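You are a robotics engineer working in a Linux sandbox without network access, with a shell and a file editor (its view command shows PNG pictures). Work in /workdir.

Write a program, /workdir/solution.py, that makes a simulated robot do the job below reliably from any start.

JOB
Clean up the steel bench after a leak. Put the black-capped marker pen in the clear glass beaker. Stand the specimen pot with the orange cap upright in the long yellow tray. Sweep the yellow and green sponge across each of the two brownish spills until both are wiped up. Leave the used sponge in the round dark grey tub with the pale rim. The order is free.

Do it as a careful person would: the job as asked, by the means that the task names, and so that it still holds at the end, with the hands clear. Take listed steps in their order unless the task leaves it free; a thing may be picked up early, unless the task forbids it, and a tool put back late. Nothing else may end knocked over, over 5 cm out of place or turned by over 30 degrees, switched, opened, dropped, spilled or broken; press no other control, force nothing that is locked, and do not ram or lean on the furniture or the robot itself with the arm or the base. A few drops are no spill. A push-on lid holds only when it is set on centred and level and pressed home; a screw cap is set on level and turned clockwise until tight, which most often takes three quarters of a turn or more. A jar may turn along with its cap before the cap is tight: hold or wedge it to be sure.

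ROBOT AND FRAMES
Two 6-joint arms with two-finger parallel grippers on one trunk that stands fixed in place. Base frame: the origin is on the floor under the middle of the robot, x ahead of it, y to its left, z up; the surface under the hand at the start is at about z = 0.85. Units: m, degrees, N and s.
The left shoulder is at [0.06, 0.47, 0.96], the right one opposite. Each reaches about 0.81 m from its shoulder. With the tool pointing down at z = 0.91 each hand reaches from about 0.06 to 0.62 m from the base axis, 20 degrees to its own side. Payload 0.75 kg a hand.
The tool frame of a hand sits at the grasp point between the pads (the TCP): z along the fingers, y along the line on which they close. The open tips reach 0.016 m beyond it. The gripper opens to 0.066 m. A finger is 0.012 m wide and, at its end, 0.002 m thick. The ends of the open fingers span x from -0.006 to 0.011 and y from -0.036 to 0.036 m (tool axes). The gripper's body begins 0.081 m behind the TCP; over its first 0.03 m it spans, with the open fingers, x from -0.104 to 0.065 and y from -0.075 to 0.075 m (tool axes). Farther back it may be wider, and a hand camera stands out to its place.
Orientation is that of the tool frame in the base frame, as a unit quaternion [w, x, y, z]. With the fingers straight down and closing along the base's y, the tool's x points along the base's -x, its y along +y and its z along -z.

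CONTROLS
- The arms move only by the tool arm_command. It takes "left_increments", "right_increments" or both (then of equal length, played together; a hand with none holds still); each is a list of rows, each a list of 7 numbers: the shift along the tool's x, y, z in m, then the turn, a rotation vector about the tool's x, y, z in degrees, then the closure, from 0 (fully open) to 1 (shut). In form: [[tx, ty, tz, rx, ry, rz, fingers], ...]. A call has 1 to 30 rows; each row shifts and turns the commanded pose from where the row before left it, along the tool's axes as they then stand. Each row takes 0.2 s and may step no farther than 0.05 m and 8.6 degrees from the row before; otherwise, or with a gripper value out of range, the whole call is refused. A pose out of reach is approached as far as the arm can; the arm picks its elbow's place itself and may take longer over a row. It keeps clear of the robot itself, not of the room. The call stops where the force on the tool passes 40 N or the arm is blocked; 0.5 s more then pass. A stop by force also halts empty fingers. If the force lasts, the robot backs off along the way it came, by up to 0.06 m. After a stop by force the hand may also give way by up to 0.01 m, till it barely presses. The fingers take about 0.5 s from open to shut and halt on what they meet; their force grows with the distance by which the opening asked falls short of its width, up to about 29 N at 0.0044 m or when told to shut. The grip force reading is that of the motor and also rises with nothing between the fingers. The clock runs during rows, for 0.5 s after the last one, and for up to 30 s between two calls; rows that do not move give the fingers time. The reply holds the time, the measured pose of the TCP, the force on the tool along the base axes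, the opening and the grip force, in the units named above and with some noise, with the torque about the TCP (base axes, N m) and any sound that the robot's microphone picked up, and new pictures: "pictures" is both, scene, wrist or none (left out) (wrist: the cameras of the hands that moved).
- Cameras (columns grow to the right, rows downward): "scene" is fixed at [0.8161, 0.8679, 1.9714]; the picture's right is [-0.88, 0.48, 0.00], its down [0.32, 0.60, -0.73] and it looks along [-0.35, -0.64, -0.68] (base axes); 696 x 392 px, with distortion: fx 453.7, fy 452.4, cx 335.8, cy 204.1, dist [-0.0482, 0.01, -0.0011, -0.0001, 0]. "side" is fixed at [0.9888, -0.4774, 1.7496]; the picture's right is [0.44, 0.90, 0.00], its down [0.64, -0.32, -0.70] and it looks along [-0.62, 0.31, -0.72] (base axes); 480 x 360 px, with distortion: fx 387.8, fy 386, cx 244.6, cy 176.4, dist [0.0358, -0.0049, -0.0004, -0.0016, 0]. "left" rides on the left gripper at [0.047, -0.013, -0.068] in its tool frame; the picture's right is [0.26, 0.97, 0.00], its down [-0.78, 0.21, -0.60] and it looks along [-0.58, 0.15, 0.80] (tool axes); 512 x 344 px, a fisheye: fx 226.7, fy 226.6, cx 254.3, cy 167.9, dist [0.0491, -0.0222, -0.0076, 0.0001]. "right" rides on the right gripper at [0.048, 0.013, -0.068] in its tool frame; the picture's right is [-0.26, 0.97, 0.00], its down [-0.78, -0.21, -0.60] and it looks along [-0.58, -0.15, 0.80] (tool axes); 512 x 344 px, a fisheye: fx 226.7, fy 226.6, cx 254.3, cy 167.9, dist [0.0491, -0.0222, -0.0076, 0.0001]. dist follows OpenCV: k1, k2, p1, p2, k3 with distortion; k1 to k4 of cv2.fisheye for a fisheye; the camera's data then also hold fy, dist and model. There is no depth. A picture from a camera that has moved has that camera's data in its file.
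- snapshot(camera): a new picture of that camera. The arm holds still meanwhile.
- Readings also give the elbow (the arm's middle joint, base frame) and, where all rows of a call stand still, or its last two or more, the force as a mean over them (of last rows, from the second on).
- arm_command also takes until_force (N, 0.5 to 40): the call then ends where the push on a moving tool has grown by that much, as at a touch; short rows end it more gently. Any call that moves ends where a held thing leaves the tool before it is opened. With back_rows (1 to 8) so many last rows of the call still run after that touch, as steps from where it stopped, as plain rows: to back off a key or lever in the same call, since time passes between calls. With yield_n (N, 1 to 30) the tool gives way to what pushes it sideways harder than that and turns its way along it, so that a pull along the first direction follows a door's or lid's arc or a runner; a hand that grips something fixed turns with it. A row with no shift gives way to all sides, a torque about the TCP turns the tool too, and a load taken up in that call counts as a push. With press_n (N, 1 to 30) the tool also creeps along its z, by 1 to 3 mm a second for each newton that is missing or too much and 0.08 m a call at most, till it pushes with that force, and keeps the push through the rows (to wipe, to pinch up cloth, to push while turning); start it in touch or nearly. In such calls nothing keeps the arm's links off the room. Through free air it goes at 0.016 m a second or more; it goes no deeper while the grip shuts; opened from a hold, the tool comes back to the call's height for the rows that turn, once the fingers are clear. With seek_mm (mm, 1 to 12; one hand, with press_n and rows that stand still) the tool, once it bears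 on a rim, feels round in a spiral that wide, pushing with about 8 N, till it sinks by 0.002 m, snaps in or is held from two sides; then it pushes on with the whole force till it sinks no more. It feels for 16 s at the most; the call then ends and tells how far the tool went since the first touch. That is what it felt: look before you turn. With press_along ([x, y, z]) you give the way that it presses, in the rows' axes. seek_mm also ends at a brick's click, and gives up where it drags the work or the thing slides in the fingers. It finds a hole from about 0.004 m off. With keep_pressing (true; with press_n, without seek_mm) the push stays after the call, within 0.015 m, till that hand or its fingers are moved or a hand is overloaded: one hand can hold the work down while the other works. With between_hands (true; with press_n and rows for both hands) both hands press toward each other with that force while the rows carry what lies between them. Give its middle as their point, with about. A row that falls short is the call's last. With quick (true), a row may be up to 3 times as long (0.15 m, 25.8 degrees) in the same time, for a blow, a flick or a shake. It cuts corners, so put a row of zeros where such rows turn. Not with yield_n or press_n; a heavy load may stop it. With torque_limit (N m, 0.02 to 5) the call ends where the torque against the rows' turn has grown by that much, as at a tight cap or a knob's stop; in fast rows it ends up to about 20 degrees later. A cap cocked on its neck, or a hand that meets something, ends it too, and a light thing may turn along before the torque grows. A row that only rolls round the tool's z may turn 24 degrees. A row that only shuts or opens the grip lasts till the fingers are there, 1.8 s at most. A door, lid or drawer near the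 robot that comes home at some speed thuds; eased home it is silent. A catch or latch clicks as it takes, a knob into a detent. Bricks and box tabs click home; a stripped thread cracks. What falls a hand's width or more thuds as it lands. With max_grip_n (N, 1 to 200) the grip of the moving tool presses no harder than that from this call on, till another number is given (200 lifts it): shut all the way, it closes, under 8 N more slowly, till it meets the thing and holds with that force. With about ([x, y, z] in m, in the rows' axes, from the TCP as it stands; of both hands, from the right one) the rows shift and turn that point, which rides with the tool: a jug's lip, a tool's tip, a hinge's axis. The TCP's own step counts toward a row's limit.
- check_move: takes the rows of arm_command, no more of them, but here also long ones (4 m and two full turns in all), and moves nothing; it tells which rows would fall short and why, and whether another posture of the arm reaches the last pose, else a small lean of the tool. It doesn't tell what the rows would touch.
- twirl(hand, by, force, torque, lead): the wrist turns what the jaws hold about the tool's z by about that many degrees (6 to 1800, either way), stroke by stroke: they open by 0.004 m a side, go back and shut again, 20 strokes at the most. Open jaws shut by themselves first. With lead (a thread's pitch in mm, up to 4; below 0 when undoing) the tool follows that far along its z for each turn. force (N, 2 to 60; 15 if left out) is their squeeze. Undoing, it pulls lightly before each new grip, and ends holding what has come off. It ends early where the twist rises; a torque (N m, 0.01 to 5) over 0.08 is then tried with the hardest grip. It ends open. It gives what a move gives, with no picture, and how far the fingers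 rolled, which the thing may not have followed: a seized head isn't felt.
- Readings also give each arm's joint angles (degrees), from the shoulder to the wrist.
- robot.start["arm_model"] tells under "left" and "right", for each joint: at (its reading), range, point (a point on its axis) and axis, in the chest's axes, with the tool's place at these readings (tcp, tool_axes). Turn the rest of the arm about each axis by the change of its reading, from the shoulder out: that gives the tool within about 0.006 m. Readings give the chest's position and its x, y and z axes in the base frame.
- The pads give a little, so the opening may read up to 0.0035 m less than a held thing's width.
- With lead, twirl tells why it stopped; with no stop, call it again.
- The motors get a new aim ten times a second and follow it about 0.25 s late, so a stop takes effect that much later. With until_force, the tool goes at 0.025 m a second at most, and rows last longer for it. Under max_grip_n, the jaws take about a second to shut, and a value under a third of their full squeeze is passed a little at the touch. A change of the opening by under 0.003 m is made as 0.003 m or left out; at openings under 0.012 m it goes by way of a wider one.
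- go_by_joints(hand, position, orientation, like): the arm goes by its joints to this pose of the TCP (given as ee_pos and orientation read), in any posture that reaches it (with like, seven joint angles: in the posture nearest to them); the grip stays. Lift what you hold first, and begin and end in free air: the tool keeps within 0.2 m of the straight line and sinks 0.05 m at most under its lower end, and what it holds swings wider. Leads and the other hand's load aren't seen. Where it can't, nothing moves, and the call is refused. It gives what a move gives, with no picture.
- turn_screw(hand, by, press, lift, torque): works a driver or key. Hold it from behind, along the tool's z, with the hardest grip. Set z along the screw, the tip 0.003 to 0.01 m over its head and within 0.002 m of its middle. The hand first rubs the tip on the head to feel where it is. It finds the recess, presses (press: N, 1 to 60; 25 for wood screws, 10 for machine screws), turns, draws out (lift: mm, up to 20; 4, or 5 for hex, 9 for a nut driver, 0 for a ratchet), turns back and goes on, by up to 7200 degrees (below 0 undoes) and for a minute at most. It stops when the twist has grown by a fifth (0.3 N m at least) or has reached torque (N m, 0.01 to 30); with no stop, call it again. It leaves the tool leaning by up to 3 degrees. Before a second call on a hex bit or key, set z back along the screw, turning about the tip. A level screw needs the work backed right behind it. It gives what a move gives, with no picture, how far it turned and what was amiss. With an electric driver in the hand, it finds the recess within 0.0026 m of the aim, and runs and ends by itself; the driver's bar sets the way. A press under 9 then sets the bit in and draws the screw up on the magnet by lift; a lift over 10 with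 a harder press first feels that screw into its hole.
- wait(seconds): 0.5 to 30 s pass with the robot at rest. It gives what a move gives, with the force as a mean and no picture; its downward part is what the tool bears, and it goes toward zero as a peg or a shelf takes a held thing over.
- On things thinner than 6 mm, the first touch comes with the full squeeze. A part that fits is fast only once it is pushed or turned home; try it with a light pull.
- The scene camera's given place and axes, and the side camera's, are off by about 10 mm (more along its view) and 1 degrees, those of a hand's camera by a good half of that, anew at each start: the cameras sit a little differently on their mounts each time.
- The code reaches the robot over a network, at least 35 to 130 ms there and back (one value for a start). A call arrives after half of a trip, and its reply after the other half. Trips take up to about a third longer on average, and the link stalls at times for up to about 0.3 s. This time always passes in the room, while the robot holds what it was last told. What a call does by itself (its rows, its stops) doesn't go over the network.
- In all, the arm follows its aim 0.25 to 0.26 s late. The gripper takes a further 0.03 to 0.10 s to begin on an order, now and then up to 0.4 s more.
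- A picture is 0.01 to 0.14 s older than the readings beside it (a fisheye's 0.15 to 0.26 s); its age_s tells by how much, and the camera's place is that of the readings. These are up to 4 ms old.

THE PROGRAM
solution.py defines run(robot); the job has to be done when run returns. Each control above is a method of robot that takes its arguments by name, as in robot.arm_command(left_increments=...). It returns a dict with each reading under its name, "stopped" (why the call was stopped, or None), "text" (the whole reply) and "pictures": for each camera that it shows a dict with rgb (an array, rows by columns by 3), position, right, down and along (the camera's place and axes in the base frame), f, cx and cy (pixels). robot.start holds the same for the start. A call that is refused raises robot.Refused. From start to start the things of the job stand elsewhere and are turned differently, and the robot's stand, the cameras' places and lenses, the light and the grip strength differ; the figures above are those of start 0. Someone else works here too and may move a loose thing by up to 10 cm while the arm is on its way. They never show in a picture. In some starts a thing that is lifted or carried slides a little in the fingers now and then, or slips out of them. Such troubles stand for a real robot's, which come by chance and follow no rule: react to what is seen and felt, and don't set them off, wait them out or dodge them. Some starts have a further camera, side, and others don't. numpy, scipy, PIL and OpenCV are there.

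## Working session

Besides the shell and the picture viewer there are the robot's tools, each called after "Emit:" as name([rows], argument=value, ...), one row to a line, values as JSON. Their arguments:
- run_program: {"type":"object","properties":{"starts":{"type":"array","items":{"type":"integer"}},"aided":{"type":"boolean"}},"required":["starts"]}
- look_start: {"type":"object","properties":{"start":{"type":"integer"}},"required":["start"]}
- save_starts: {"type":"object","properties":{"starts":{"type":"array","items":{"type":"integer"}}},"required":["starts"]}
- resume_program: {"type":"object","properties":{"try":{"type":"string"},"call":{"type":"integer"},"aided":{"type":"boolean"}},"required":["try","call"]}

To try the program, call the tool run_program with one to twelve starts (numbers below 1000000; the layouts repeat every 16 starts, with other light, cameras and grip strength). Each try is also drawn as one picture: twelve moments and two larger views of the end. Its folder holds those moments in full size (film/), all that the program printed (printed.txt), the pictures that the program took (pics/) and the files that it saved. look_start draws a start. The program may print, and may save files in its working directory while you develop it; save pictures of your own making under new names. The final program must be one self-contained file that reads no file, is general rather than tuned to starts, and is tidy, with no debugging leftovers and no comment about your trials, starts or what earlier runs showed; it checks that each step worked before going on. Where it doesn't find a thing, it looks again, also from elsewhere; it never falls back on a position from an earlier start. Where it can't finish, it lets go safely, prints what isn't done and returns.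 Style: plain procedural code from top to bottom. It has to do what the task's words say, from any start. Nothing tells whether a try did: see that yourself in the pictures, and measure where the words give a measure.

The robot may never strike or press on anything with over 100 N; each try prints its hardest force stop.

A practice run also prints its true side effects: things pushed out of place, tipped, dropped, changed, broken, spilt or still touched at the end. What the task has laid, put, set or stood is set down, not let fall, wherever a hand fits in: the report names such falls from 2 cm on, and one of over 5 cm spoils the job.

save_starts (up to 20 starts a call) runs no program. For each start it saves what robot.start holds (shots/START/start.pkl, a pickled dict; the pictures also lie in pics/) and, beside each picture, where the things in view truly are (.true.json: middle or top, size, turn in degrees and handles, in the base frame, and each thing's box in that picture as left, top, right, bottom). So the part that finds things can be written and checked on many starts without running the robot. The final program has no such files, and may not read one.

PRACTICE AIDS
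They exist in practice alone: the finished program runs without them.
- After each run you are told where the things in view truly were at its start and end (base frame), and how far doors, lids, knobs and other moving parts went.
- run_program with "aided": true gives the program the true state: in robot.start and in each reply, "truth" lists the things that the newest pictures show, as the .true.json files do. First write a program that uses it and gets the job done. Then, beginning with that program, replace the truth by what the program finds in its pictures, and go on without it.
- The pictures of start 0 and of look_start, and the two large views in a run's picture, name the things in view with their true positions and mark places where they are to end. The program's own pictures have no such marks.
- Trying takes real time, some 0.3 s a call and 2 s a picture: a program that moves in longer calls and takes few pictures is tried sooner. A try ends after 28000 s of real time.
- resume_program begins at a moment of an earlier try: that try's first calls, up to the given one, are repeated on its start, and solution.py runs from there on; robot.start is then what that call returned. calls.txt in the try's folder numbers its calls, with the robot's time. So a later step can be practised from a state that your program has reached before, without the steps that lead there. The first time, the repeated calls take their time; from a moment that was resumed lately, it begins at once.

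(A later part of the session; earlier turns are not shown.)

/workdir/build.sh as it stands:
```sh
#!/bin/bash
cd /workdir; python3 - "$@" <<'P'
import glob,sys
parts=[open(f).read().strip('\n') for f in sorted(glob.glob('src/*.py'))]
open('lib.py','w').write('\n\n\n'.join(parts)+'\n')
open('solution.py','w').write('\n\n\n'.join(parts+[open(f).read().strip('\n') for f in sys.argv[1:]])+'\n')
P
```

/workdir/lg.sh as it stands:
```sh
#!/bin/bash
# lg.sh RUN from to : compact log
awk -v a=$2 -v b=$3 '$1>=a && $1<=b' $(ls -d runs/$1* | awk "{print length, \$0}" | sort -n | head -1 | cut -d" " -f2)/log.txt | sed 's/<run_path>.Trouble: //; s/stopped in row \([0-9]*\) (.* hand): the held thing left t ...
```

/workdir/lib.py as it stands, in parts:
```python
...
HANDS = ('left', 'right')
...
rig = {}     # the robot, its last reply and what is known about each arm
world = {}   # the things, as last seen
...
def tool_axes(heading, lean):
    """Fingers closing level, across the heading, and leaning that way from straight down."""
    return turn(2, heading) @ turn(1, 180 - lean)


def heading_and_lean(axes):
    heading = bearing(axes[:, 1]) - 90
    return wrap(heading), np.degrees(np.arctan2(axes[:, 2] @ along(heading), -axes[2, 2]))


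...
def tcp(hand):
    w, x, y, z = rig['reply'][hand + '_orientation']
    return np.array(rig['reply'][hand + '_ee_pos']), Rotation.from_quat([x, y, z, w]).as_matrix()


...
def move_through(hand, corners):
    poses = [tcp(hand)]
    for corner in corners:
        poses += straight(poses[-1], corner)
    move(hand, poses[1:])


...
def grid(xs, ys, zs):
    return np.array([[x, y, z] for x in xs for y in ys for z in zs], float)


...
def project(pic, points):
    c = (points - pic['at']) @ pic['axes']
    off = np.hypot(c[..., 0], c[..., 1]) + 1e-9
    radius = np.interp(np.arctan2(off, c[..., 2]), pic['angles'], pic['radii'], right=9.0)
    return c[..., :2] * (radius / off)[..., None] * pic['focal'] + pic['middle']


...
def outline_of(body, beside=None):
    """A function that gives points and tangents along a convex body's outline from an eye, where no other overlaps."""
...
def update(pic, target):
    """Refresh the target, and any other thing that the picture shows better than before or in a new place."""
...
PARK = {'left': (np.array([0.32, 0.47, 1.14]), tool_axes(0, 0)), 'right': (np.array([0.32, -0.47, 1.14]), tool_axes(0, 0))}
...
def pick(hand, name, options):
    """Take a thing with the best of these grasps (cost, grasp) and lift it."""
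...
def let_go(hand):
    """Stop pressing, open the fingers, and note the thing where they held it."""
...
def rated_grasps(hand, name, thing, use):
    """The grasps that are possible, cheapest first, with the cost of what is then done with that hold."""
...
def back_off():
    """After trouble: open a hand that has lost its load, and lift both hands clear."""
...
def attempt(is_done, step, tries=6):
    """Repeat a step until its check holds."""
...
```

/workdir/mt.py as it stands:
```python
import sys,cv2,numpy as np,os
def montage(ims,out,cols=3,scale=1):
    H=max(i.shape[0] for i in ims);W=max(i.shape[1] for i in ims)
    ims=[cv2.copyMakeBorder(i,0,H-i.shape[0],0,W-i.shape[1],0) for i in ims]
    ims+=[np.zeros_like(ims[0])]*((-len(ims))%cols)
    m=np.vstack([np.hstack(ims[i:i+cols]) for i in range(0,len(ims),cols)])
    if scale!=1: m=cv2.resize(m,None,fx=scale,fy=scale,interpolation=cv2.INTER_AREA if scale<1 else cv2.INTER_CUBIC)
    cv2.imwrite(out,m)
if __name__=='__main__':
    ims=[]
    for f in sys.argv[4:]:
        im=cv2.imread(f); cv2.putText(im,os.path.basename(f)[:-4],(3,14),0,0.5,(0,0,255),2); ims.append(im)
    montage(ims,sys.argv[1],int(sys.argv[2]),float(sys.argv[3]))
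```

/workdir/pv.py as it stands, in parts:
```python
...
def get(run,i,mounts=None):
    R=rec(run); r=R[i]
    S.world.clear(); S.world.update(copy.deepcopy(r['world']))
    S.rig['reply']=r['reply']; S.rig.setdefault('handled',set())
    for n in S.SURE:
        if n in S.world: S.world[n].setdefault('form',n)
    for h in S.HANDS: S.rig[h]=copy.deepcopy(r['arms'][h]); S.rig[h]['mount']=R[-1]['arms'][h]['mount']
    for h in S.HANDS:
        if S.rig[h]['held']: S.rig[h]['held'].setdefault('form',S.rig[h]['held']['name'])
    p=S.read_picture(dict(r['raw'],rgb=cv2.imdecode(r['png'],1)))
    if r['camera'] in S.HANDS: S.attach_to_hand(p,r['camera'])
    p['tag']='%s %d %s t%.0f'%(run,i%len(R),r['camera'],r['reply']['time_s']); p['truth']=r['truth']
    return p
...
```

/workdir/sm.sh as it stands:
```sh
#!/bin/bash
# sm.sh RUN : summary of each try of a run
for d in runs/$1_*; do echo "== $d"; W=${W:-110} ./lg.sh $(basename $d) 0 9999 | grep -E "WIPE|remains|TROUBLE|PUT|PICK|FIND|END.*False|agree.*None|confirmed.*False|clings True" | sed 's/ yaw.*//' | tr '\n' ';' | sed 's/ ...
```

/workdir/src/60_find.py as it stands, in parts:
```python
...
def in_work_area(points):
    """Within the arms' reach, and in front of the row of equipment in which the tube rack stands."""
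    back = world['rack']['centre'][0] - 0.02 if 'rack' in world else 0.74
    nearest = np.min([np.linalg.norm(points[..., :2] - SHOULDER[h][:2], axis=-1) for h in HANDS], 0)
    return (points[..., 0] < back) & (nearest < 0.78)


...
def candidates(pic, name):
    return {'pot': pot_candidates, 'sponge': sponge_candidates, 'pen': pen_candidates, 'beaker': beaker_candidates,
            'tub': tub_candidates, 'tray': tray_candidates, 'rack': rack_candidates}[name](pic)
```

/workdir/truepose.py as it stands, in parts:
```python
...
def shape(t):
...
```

```bash
cd /workdir && cat > exp.py <<'E'
def experiment(robot):
    rig.update(robot=robot, reply=robot.start, shunned=[], handled=set(), chosen=PARK['left'], surveys=0)
    for hand in HANDS:
        rig[hand] = {'lag': np.array([0, -0.3, -0.2, 0, -0.4, 0]), 'closure': 0.0, 'held': None, 'mount': (np.zeros(3), np.eye(3)), 'measured': False}
    world.clear(); world['spills'] = []
    attempt(all_is_seen, look_round, 3)
    h = 'left'
    pick(h, 'pot', rated_grasps(h, 'pot', world['pot'], lambda h, held: 0))
    place, axes = tcp(h); heading, lean = heading_and_lean(axes)
    move_through(h, [(place + [0.03, 0.01, 0.01], tool_axes(heading, lean + 38))])
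    let_go(h); world['pot']['lost'] = True; rig['reply'] = robot.wait(seconds=1)
    back_off()
    print(attempt(pot_is_in_tray, stand_pot_in_tray, 3))
def run(robot):
    try: experiment(robot)
    finally: pickle.dump(_pics, open('pics.pkl', 'wb'))
E
./build.sh debug.py exp.py
```

```text
(no output)
```

Emit:
run_program(starts=[1,5,11,3], aided=true)

```text
start 1: the program ran to its end; ended at 248 s after 165 calls; force stops 0; side effects: sponge was laid on the spill, not wiped over it; picture: runs/025_start1/film.png
truly, at the start (base frame, m): marker pen middle [0.489, 0.152, 0.859], turned -51.0 degrees; lab beaker middle [0.542, 0.328, 0.897], turned 5.0 degrees; specimen pot middle [0.355, -0.08, 0.884], turned 90.0 degrees; drip tray top [0.424, 0.465, 0.854], turned 25.0 degrees; sponge middle [0.38, 0.169, 0.866]; waste tub middle [0.44, -0.464, 0.92], turned 62.0 degrees; pot cap middle [0.355, -0.08, 0.915], turned 90.0 degrees; tube cap middle [0.617, 0.202, 0.948], turned -99.0 degrees; tube cap middle [0.617, 0.238, 0.948], turned -110.0 degrees; wire loop middle [0.631, -0.422, 0.96], turned 90.0 degrees; wire loop middle [0.631, -0.378, 0.96], turned 90.0 degrees; tube cap middle [0.653, 0.166, 0.948], turned -66.0 degrees; sample tube middle [0.617, 0.202, 0.903], turned -99.0 degrees; tube cap middle [0.653, 0.238, 0.948], turned -77.0 degrees; sample tube middle [0.617, 0.238, 0.903], turned -110.0 degrees; tube cap middle [0.653, 0.274, 0.948], turned -88.0 degrees
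truly, at the end (base frame, m): marker pen middle [0.489, 0.152, 0.859], turned -51.0 degrees; lab beaker middle [0.542, 0.328, 0.897], turned 5.0 degrees; specimen pot middle [0.425, 0.472, 0.888], turned 53.0 degrees; drip tray top [0.424, 0.465, 0.854], turned 25.0 degrees; sponge middle [0.38, 0.169, 0.866]; waste tub middle [0.44, -0.464, 0.92], turned 62.0 degrees; pot cap middle [0.425, 0.472, 0.919], turned 53.0 degrees; yellow drip tray middle [0.423, 0.464, 0.871], turned 25.0 degrees; white tube rack middle [0.635, 0.41, 0.875], turned -90.0 degrees; tube cap middle [0.617, 0.238, 0.948], turned -110.0 degrees; tube cap middle [0.653, 0.274, 0.948], turned -88.0 degrees; sample tube middle [0.617, 0.238, 0.903], turned -110.0 degrees; sample tube middle [0.653, 0.274, 0.903], turned -88.0 degrees; top bench unit drawer middle [0.557, 0.49, 0.728], slid to 0.0 (shut 0.0, open 0.475); tube cap middle [0.617, 0.202, 0.948], turned -99.0 degrees; tube cap middle [0.653, 0.238, 0.948], turned -77.0 degrees
truly, parts that move: incubator switch turns from 0 (shut) to 90 (open) degrees: 0 at the start, 0 to 0 on the way, 0 at the end; turntable disc turns from 0 (shut) to 360 (open) degrees: 0 at the start, 0 to 0 on the way, 0 at the end; top bench unit drawer slides from 0 (shut) to 475 (open) mm: 0 at the start, 0 to 0 on the way, 0 at the end
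True

start 5: the program ran to its end; ended at 253 s after 161 calls; force stops 0; side effects: sponge was laid on the spill, not wiped over it; picture: runs/025_start5/film.png
truly, at the start (base frame, m): marker pen middle [0.442, 0.175, 0.859], turned 114.0 degrees; lab beaker middle [0.42, 0.335, 0.897], turned -84.0 degrees; specimen pot middle [0.255, -0.08, 0.884], turned 90.0 degrees; drip tray top [0.297, 0.407, 0.854], turned 95.0 degrees; sponge middle [0.304, 0.155, 0.866]; waste tub middle [0.335, -0.471, 0.92], turned -58.0 degrees; wire loop middle [0.531, -0.422, 0.96], turned 90.0 degrees; wire loop middle [0.531, -0.378, 0.96], turned 90.0 degrees; pot cap middle [0.255, -0.08, 0.915], turned 90.0 degrees; tube cap middle [0.517, 0.202, 0.948], turned -99.0 degrees; incubator switch middle [0.6, -0.65, 1.111], turned to 0.0 degrees (shut 0.0, open 90.0); tube cap middle [0.517, 0.238, 0.948], turned -110.0 degrees; loop stand middle [0.525, -0.4, 0.872], turned -90.0 degrees; tube cap middle [0.553, 0.166, 0.948], turned -66.0 degrees; sample tube middle [0.517, 0.202, 0.903], turned -99.0 degrees; tube cap middle [0.553, 0.238, 0.948], turned -77.0 degrees
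truly, at the end (base frame, m): marker pen middle [0.442, 0.175, 0.859], turned 114.0 degrees; lab beaker middle [0.42, 0.335, 0.897], turned -84.0 degrees; specimen pot middle [0.299, 0.418, 0.888], turned -176.0 degrees; drip tray top [0.297, 0.407, 0.854], turned 95.0 degrees; sponge middle [0.304, 0.155, 0.866]; waste tub middle [0.335, -0.471, 0.92], turned -58.0 degrees; pot cap middle [0.299, 0.418, 0.919], turned -176.0 degrees; yellow drip tray middle [0.297, 0.406, 0.871], turned 95.0 degrees; white tube rack middle [0.535, 0.41, 0.875], turned -90.0 degrees; tube cap middle [0.517, 0.238, 0.948], turned -110.0 degrees; wire loop middle [0.531, -0.422, 0.96], turned 90.0 degrees; tube cap middle [0.553, 0.274, 0.948], turned -88.0 degrees; sample tube middle [0.517, 0.238, 0.903], turned -110.0 degrees; wire loop middle [0.531, -0.378, 0.96], turned 90.0 degrees; sample tube middle [0.553, 0.274, 0.903], turned -88.0 degrees; tube cap middle [0.517, 0.202, 0.948], turned -99.0 degrees
truly, parts that move: incubator switch turns from 0 (shut) to 90 (open) degrees: 0 at the start, 0 to 0 on the way, 0 at the end; turntable disc turns from 0 (shut) to 360 (open) degrees: 0 at the start, 0 to 0 on the way, 0 at the end
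Trouble: the pot is not where it was
True

start 11: the program ran to its end; ended at 182 s after 94 calls; force stops 0; side effects: reject tipped; reject was dropped, not set down; sponge was laid on the spill, not wiped over it; picture: runs/025_start11/film.png
truly, at the start (base frame, m): marker pen middle [0.38, 0.13, 0.859], turned -88.0 degrees; lab beaker middle [0.384, 0.421, 0.897], turned -174.0 degrees; specimen pot middle [0.255, -0.08, 0.884], turned 90.0 degrees; drip tray top [0.286, 0.41, 0.854], turned 88.0 degrees; sponge middle [0.242, 0.053, 0.866]; waste tub middle [0.336, -0.535, 0.92], turned 47.0 degrees; tube cap middle [0.517, 0.202, 0.948], turned -99.0 degrees; wire loop middle [0.531, -0.422, 0.96], turned 90.0 degrees; tube cap middle [0.517, 0.238, 0.948], turned -110.0 degrees; wire loop middle [0.531, -0.378, 0.96], turned 90.0 degrees; tube cap middle [0.553, 0.166, 0.948], turned -66.0 degrees; tube cap middle [0.553, 0.238, 0.948], turned -77.0 degrees; tube cap middle [0.553, 0.274, 0.948], turned -88.0 degrees; incubator switch middle [0.6, -0.65, 1.111], turned to 0.0 degrees (shut 0.0, open 90.0); sample tube middle [0.517, 0.202, 0.903], turned -99.0 degrees; sample tube middle [0.517, 0.238, 0.903], turned -110.0 degrees
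truly, at the end (base frame, m): marker pen middle [0.38, 0.13, 0.859], turned -88.0 degrees; lab beaker middle [0.384, 0.421, 0.897], turned -174.0 degrees; specimen pot middle [0.295, -0.061, 0.869], turned 162.0 degrees; drip tray top [0.286, 0.41, 0.854], turned 88.0 degrees; sponge middle [0.242, 0.053, 0.866]; waste tub middle [0.336, -0.535, 0.92], turned 47.0 degrees; pot cap middle [0.296, -0.03, 0.871], turned 162.0 degrees; yellow drip tray middle [0.286, 0.409, 0.871], turned 88.0 degrees; petri dish lid middle [0.54, -0.1, 0.861], turned -90.0 degrees; blood agar dish middle [0.54, -0.1, 0.857], turned -90.0 degrees; petri dish lid middle [0.535, 0.015, 0.861], turned -65.0 degrees; chocolate agar dish middle [0.535, 0.015, 0.857], turned -65.0 degrees; turntable disc middle [0.54, -0.24, 0.877], turned to 0.0 degrees (shut 0.0, open 360.0); plate turntable middle [0.54, -0.24, 0.86], turned -90.0 degrees; white tube rack middle [0.535, 0.41, 0.875], turned -90.0 degrees; tube cap middle [0.517, 0.238, 0.948], turned -110.0 degrees
truly, parts that move: incubator switch turns from 0 (shut) to 90 (open) degrees: 0 at the start, 0 to 0 on the way, 0 at the end; turntable disc turns from 0 (shut) to 360 (open) degrees: 0 at the start, 0 to 0 on the way, 0 at the end; incubator door turns from 0 (shut) to 110 (open) degrees: 0 at the start, 0 to 0 on the way, 0 at the end; steriliser switch turns from 0 (shut) to 90 (open) degrees: 0 at the start, 0 to 0 on the way, 0 at the end
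Trouble: the pot is not where it was
Trouble: the pot has been moved
Trouble: the pot has been moved
False

start 3: the program ran to its end; ended at 189 s after 107 calls; force stops 0; side effects: reject tipped; sponge was laid on the spill, not wiped over it; picture: runs/025_start3/film.png
truly, at the start (base frame, m): marker pen middle [0.431, 0.082, 0.859], turned 92.0 degrees; lab beaker middle [0.374, 0.286, 0.897], turned -47.0 degrees; specimen pot middle [0.255, -0.08, 0.884], turned 90.0 degrees; drip tray top [0.329, 0.488, 0.854], turned 95.0 degrees; sponge middle [0.327, 0.156, 0.866]; waste tub middle [0.325, -0.476, 0.92], turned 172.0 degrees; wire loop middle [0.531, -0.422, 0.96], turned 90.0 degrees; tube cap middle [0.517, 0.202, 0.948], turned -99.0 degrees; tube cap middle [0.517, 0.238, 0.948], turned -110.0 degrees; wire loop middle [0.531, -0.378, 0.96], turned 90.0 degrees; tube cap middle [0.553, 0.166, 0.948], turned -66.0 degrees; tube cap middle [0.553, 0.238, 0.948], turned -77.0 degrees; tube cap middle [0.553, 0.274, 0.948], turned -88.0 degrees; incubator switch middle [0.6, -0.65, 1.111], turned to 0.0 degrees (shut 0.0, open 90.0); sample tube middle [0.517, 0.202, 0.903], turned -99.0 degrees; sample tube middle [0.517, 0.238, 0.903], turned -110.0 degrees
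truly, at the end (base frame, m): marker pen middle [0.431, 0.082, 0.859], turned 92.0 degrees; lab beaker middle [0.374, 0.286, 0.897], turned -47.0 degrees; specimen pot middle [0.309, -0.056, 0.869], turned 167.0 degrees; drip tray top [0.329, 0.488, 0.854], turned 95.0 degrees; sponge middle [0.327, 0.156, 0.866]; waste tub middle [0.325, -0.476, 0.92], turned 172.0 degrees; pot cap middle [0.315, -0.026, 0.871], turned 167.0 degrees; yellow drip tray middle [0.329, 0.487, 0.871], turned 95.0 degrees; petri dish lid middle [0.54, -0.1, 0.861], turned -90.0 degrees; turntable disc middle [0.54, -0.24, 0.877], turned to 0.0 degrees (shut 0.0, open 360.0); blood agar dish middle [0.54, -0.1, 0.857], turned -90.0 degrees; plate turntable middle [0.54, -0.24, 0.86], turned -90.0 degrees; petri dish lid middle [0.535, 0.015, 0.861], turned -65.0 degrees; wire loop middle [0.531, -0.378, 0.96], turned 90.0 degrees; chocolate agar dish middle [0.535, 0.015, 0.857], turned -65.0 degrees; white tube rack middle [0.535, 0.41, 0.875], turned -90.0 degrees
truly, parts that move: incubator switch turns from 0 (shut) to 90 (open) degrees: 0 at the start, 0 to 0 on the way, 0 at the end; turntable disc turns from 0 (shut) to 360 (open) degrees: 0 at the start, 0 to 0 on the way, 0 at the end
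Trouble: the pot has been moved
Trouble: the pot has been moved
Trouble: the pot slipped out of the fingers
False
```

```bash
cd /workdir && for s in 11 3; do echo == $s; W=150 ./lg.sh 025_start$s 75 999 | grep -v "route room"; done; ./sm.sh 025
```

```text
== 11
 78.3 fingers left (0.066,) 0.065 0.0
 79.9 TROUBLE NoneType: None
 81.5 STEP stand_pot_in_tray
 81.5 FIND pot
 81.5 go right [0.282,-0.070,1.09] hl [1,0]
 81.5 go left [0.32,0.47,1.14] hl [0,0]
 93.1 chose None cost 4.0
 94.2 go right [0.162,-0.071,1.057] hl [1,30] (p13)
 96.3 chose None cost 6.1
 100.2 agree pot [0.312,-0.017,0.914] yaw 0 1.9s (p16)
 100.2 PICK left pot [0.312,-0.017,0.914] yaw 0 0.8
 103.9 fingers left (0.066,) 0.065 0.1
 103.9 go left [0.312,0.007,1.015] hl [-90,15]
 103.9 go right [0.32,-0.47,1.14] hl [0,0]
 113.8 chose {'turn': 270,'lean': 15,'shift': 0,'cost': 0.0} cost 0.8
 114.9 update pot None tcp [0.311,0.002,1.016] hl [-90,15] (p17)
 114.9 TROUBLE the pot is not where it was
 118.3 FIND pot
 118.3 go right [0.259,-0.049,1.081] hl [31,15]
 118.3 go left [0.32,0.47,1.14] hl [0,0]
 128.0 chose None cost 4.7
 129.2 go right [0.374,-0.120,1.057] hl [121,30] (p18)
 133.2 chose None cost 6.3
 137.0 agree pot [0.275,-0.015,0.871] yaw -94 1.9s (p21)
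 137.0 PICK left pot [0.275,-0.015,0.871] yaw -94 4.9
 141.2 fingers left (0.066,) 0.065 0.0
 141.2 go left [0.278,0.013,0.972] hl [86,-15]
 141.2 go right [0.32,-0.47,1.14] hl [0,0]
 151.1 chose {'turn': 180,'lean': -15,'shift': 0,'cost': 0.0} cost 4.9
 152.2 update pot [0.297,-0.031,0.875] yaw -90 sup 1.00 view 1.00 tcp [0.277,0.013,0.968] hl [86,-15] (p22)
 156.5 update pot [0.297,-0.031,0.875] yaw 89 sup 1.00 view 1.00 tcp [0.297,-0.017,0.919] hl [90,-15] (p23)
 156.5 TROUBLE the pot has been moved
 159.9 PICK right pot [0.297,-0.031,0.875] yaw 89 sup 1.00 view 1.00 0.8
 161.9 fingers right (0.066,) 0.066 0.0
 161.9 go right [0.296,-0.077,0.970] hl [-91,-25]
 161.9 go left [0.32,0.47,1.14] hl [0,0]
 176.4 chose {'turn': 180,'lean': -25,'shift': 0,'cost': 0.0} cost 0.8
 177.6 update pot [0.295,-0.022,0.883] yaw -94 sup 0.88 view 1.00 tcp [0.299,-0.076,0.968] hl [-91,-25] (p24)
 177.6 TROUBLE the pot has been moved
 181.6 END stand_pot_in_tray False cpu 13 real 447
== 3
 78.1 fingers left (0.066,) 0.065 0.1
 79.7 TROUBLE NoneType: None
 81.5 STEP stand_pot_in_tray
 81.5 FIND pot
 81.5 go right [0.167,-0.068,1.057] hl [1,30]
 81.5 go left [0.32,0.47,1.14] hl [0,0]
 92.8 chose None cost 2.4
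 93.9 go right [0.331,-0.091,1.084] hl [-29,-12] (p13)
 96.6 chose None cost 2.8
 100.2 agree pot [0.303,-0.022,0.871] yaw -102 1.8s (p16)
 100.2 PICK left pot [0.303,-0.022,0.871] yaw -102 0.7
 104.3 fingers left (0.066,) 0.065 0.1
 104.3 go left [0.315,0.035,0.959] hl [-102,35]
 104.3 go right [0.32,-0.47,1.14] hl [0,0]
 113.2 chose {'turn': 0,'lean': 35,'shift': 0,'cost': 0.0} cost 0.7
 114.2 update pot [0.297,-0.018,0.863] yaw -101 sup 0.67 view 1.00 tcp [0.314,0.036,0.955] hl [-101,35] (p17)
 118.5 update pot [0.296,-0.022,0.865] yaw 64 sup 0.79 view 1.00 tcp [0.302,0.004,0.903] hl [-101,35] (p18)
 118.5 TROUBLE the pot has been moved
 122.0 PICK right pot [0.296,-0.022,0.865] yaw 64 sup 0.79 view 1.00 3.5
 124.3 fingers right (0.066,) 0.066 0.2
 124.3 go right [0.270,-0.075,0.953] hl [64,35]
 124.3 go left [0.32,0.47,1.14] hl [0,0]
 133.7 chose {'turn': 0,'lean': 35,'shift': 0,'cost': 0.0} cost 3.5
 134.8 update pot [0.295,-0.022,0.877] yaw -96 sup 0.80 view 1.00 tcp [0.269,-0.075,0.953] hl [64,35] (p19)
 134.8 TROUBLE the pot has been moved
 138.3 PICK left pot [0.295,-0.022,0.877] yaw -96 sup 0.80 view 1.00 0.4
 140.6 fingers left (0.066,) 0.065 0.0
 140.6 go left [0.300,0.023,0.972] hl [84,-25]
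 140.6 go right [0.32,-0.47,1.14] hl [0,0]
 150.0 chose {'turn': 180,'lean': -25,'shift': 0,'cost': 0.0} cost 0.4
 151.1 update pot [0.301,-0.018,0.868] yaw -100 sup 0.88 view 1.00 tcp [0.300,0.022,0.968] hl [84,-25] (p20)
 157.2 update pot [0.299,-0.021,0.868] yaw -101 sup 0.98 view 1.00 tcp [0.304,0.001,0.910] hl [80,-25] (p21)
 162.1 fingers left (0,18) 0.040 15.6
 164.0 TROUBLE the pot slipped out of the fingers [1 stops]
 166.4 fingers left (0.066,) 0.065 0.0
 168.2 FIND pot
 168.2 go right [0.180,-0.025,1.057] hl [2,30]
 168.2 go left [0.32,0.47,1.14] hl [0,0]
 180.4 chose None cost 2.4
 181.5 go right [0.304,-0.141,1.057] hl [92,30] (p22)
 185.2 chose None cost 3.0
 189.0 agree pot [0.321,-0.028,0.871] yaw -101 1.8s (p25)
 189.0 END stand_pot_in_tray False cpu 16 real 477
== runs/025_start1
 33.8 agree beaker None 1.6s;81.4 PICK left pot [0.357,-0.090,0.914];124.5 TROUBLE NoneType: None;126.2 FIND pot;145.2 PICK left pot [0.372,-0.038,0.871];171.7 PUT left 1 [0.377,-0.06,0.914];191.3 PICK left pot [0.379,-0.060,0.914];
 248.3 END stand_pot_in_tray True cpu 14 real 649
== runs/025_start11
 36.0 PICK left pot [0.248,-0.065,0.914];79.9 TROUBLE NoneType: None;81.5 FIND pot;100.2 PICK left pot [0.312,-0.017,0.914];114.9 TROUBLE the pot is not where it was;118.3 FIND pot;137.0 PICK left pot [0.275,-0.015,0.871];156.5 TROUBLE the pot has been moved;159.9 PICK right pot [0.297,-0.031,0.875];177.6 TROUBLE the pot has been moved;181.6 END stand_pot_in_tray False cpu 13 real 447;
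 181.6 END stand_pot_in_tray False cpu 13 real 447
== runs/025_start3
 34.6 PICK left pot [0.264,-0.082,0.914];79.7 TROUBLE NoneType: None;81.5 FIND pot;100.2 PICK left pot [0.303,-0.022,0.871];118.5 TROUBLE the pot has been moved;122.0 PICK right pot [0.296,-0.022,0.865];134.8 TROUBLE the pot has been moved;138.3 PICK left pot [0.295,-0.022,0.877];164.0 TROUBLE the pot slipped out of the fingers [1 stops];168.2 FIND pot;189.0 END stand_pot_in_tray False cpu 16 real 477;
 189.0 END stand_pot_in_tray False cpu 16 real 477
== runs/025_start5
 36.6 PICK left pot [0.266,-0.083,0.914];83.9 TROUBLE NoneType: None;85.7 FIND pot;103.7 PICK left pot [0.304,-0.030,0.871];118.6 TROUBLE the pot is not where it was;122.4 FIND pot;141.2 PICK left pot [0.302,-0.028,0.871];170.8 PUT left 1 [0.286,-0.06,0.914];196.7 PICK left pot [0.287,-0.062,0.914];
 253.0 END stand_pot_in_tray True cpu 19 real 692
```

```bash
cd /workdir && cat > t21.py <<'E'
import numpy as np,lib as S,cv2
from pv import get,rec
from mt import montage
TR={'025_start11':[13,14,22,23,24],'025_start3':[13,17,18,19,20,21],'025_start5':[13,14,17,22,23],'025_start1':[17,18]}
ims=[]
for run,idx in TR.items():
    for i in idx:
        p=get(run,i); S.rig['handled']={'pot'}
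        if S.world.get('pot',{}).get('form')=='pot': S.world.pop('pot')
        fs=sorted([f for f in S.candidates(p,'pot') if f['in_view']>0.3 and S.in_work_area(f['centre'])],key=lambda f:-f['support'])
        print(run,i,[(f['form'][0],round(f['yaw']),round(f['support'],2)) for f in fs][:6])
        t=p['truth']['pot cap']['centre']
        f=fs[0] if fs else None; u=S.project(p,np.array(t)).astype(int); r=int(np.clip(0.085*p['focal'][0]/np.linalg.norm(t-p['at']),25,130))
        x0=max(u[0]-r,0); y0=max(u[1]-r,0)
        im=cv2.resize(np.uint8(p['rgb'][y0:y0+2*r,x0:x0+2*r,::-1]),None,fx=120/r,fy=120/r); c=np.zeros((240,240,3),np.uint8); c[:im.shape[0],:im.shape[1]]=im[:240,:240]
        if f and f['form']!='pot':
            pts=np.vstack([S.outline_of(S.LYING_CAP,S.LYING_BODY)((p['at']-f['centre'])@f['axes'])[0],S.grid([0.012,0.02,0.035,0.055],[-0.012,0,0.012],[0.015])])
            for q in S.project(p,f['centre']+pts@f['axes'].T): cv2.circle(c,tuple(np.int32((q-[x0,y0]+0.5)*120/r)),1,(255,0,255),-1)
        cv2.putText(c,'%s %d %s'%(run[9:],i,f and '%s %.2f'%(f['form'][0],f['support'])),(2,12),0,0.45,(255,0,0))
        ims.append(c)
montage(ims,'v/a.png',6,1)
E
python3 t21.py
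```

```text
025_start11 13 [('l', -93, np.float64(0.92)), ('l', -93, np.float64(0.92)), ('l', -93, np.float64(0.9)), ('l', -93, np.float64(0.9)), ('l', -93, np.float64(0.9)), ('l', -93, np.float64(0.9))]Traceback (most recent call last):
  File "/workdir/t21.py", line 15, in <module>
    im=cv2.resize(np.uint8(p['rgb'][y0:y0+2*r,x0:x0+2*r,::-1]),None,fx=120/r,fy=120/r); c=np.zeros((240,240,3),np.uint8); c[:im.shape[0],:im.shape[1]]=im[:240,:240]
cv2.error: OpenCV(4.12.0) /io/opencv/modules/imgproc/src/resize.cpp:4208: error: (-215:Assertion failed) !ssize.empty() in function 'resize'
```

View /workdir/v/a.png

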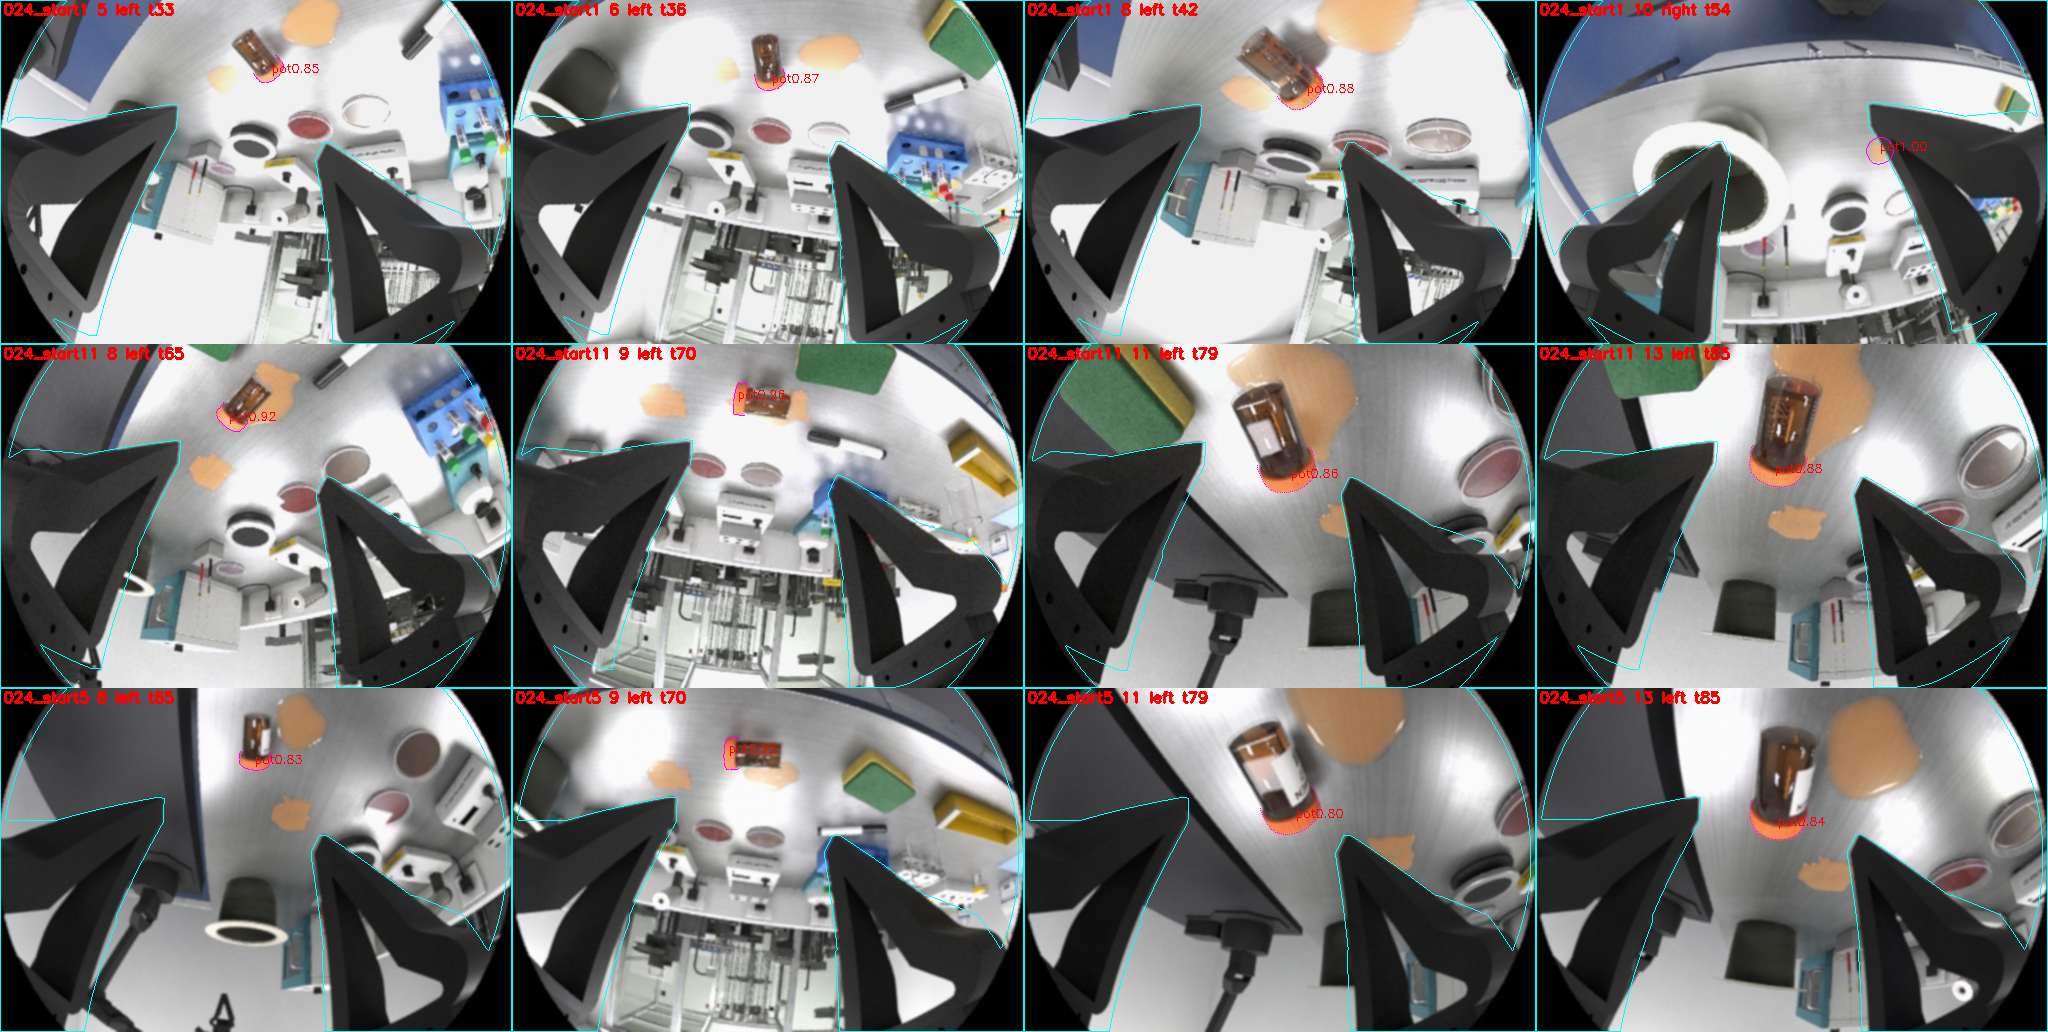

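```bash
cd /workdir && sed -i "s/t=p\['truth'\]\['pot cap'\]\['centre'\]/t=np.array({'025_start11':[0.296,-0.03,0.871],'025_start3':[0.3,-0.02,0.871],'025_start5':[0.303,-0.03,0.871],'025_start1':[0.372,-0.038,0.871]}[run])/; s/round(f\['support'\],2)) for f in fs\]\[:6\]/round(float(f['support']),2)) for f in fs][:7]/; s/f\['support'\])),(2,12)/f['support'])),(2,12)/" t21.py && python3 t21.py
```

```text
025_start11 13 [('l', -93, 0.92), ('l', -93, 0.92), ('l', -93, 0.9), ('l', -93, 0.9), ('l', -93, 0.9), ('l', -93, 0.9), ('p', 91, 0.7)]
025_start11 14 [('l', -93, 0.81), ('p', -23, 0.8), ('l', -93, 0.79), ('l', -93, 0.79), ('l', -94, 0.79), ('l', -94, 0.79), ('l', -92, 0.79)]
025_start11 22 [('l', -90, 1.0), ('l', -90, 1.0), ('l', 89, 1.0), ('l', -90, 0.98), ('l', -91, 0.98), ('l', -91, 0.98), ('l', -90, 0.98)]
025_start11 23 [('l', 89, 1.0), ('l', 89, 0.96), ('l', 89, 0.96), ('l', -93, 0.46), ('l', 91, 0.35), ('p', -5, 0.29), ('l', 59, 0.21)]
025_start11 24 [('l', -94, 0.88), ('l', -94, 0.88), ('l', -94, 0.88), ('l', -94, 0.88), ('p', 1, 0.68), ('p', 115, 0.59), ('p', 179, 0.56)]
025_start3 13 [('l', -103, 0.92), ('l', -102, 0.92), ('l', -102, 0.92), ('l', -104, 0.92), ('l', -104, 0.92), ('l', -104, 0.9), ('l', -104, 0.87)]
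025_start3 17 [('l', -101, 0.67), ('l', -101, 0.67), ('l', -118, 0.53), ('p', 131, 0.31), ('p', 4, 0.18), ('p', 97, 0.16), ('p', 2, 0.15)]
025_start3 18 [('l', 64, 0.79), ('l', 79, 0.79), ('l', 82, 0.79), ('l', -63, 0.35), ('l', -66, 0.34), ('l', -102, 0.23), ('l', -101, 0.21)]
025_start3 19 [('l', -96, 0.8), ('l', -99, 0.8), ('l', -99, 0.8), ('l', -98, 0.8), ('l', -99, 0.8), ('l', -98, 0.8), ('l', -123, 0.68)]
025_start3 20 [('l', -100, 0.88), ('l', -100, 0.87), ('l', -100, 0.85), ('l', -99, 0.83), ('l', -100, 0.75), ('p', 13, 0.49), ('p', 126, 0.46)]
025_start3 21 [('l', -101, 0.98), ('l', -101, 0.98), ('l', -101, 0.98), ('l', -101, 0.98), ('l', 78, 0.96), ('l', 79, 0.96), ('l', -98, 0.37)]
025_start5 13 [('l', -102, 0.96), ('l', -102, 0.96), ('l', -102, 0.96), ('l', -102, 0.96), ('l', -102, 0.96), ('p', 49, 0.59), ('p', -2, 0.55)]
025_start5 14 [('l', -106, 0.77), ('l', -104, 0.75), ('l', -105, 0.73), ('l', -107, 0.71), ('l', -108, 0.71), ('l', -107, 0.71), ('l', -104, 0.71)]
025_start5 17 [('l', -97, 0.56), ('l', -97, 0.55), ('l', -88, 0.33), ('p', 84, 0.21), ('p', 23, 0.17)]
025_start5 22 [('l', -97, 1.0), ('l', -97, 0.98), ('l', -97, 0.98), ('l', -97, 0.98), ('l', -97, 0.98), ('l', -96, 0.5), ('p', -12, 0.41)]
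025_start5 23 [('l', -97, 0.94), ('l', 82, 0.94), ('l', -97, 0.92), ('l', -98, 0.92), ('l', 80, 0.67), ('l', 71, 0.31), ('p', 3, 0.18)]
025_start1 17 []
025_start1 18 [('p', 10, 0.96), ('p', 98, 0.93), ('p', 0, 0.54), ('p', 0, 0.51), ('p', 98, 0.5), ('p', 108, 0.46), ('p', 51, 0.31)]
```

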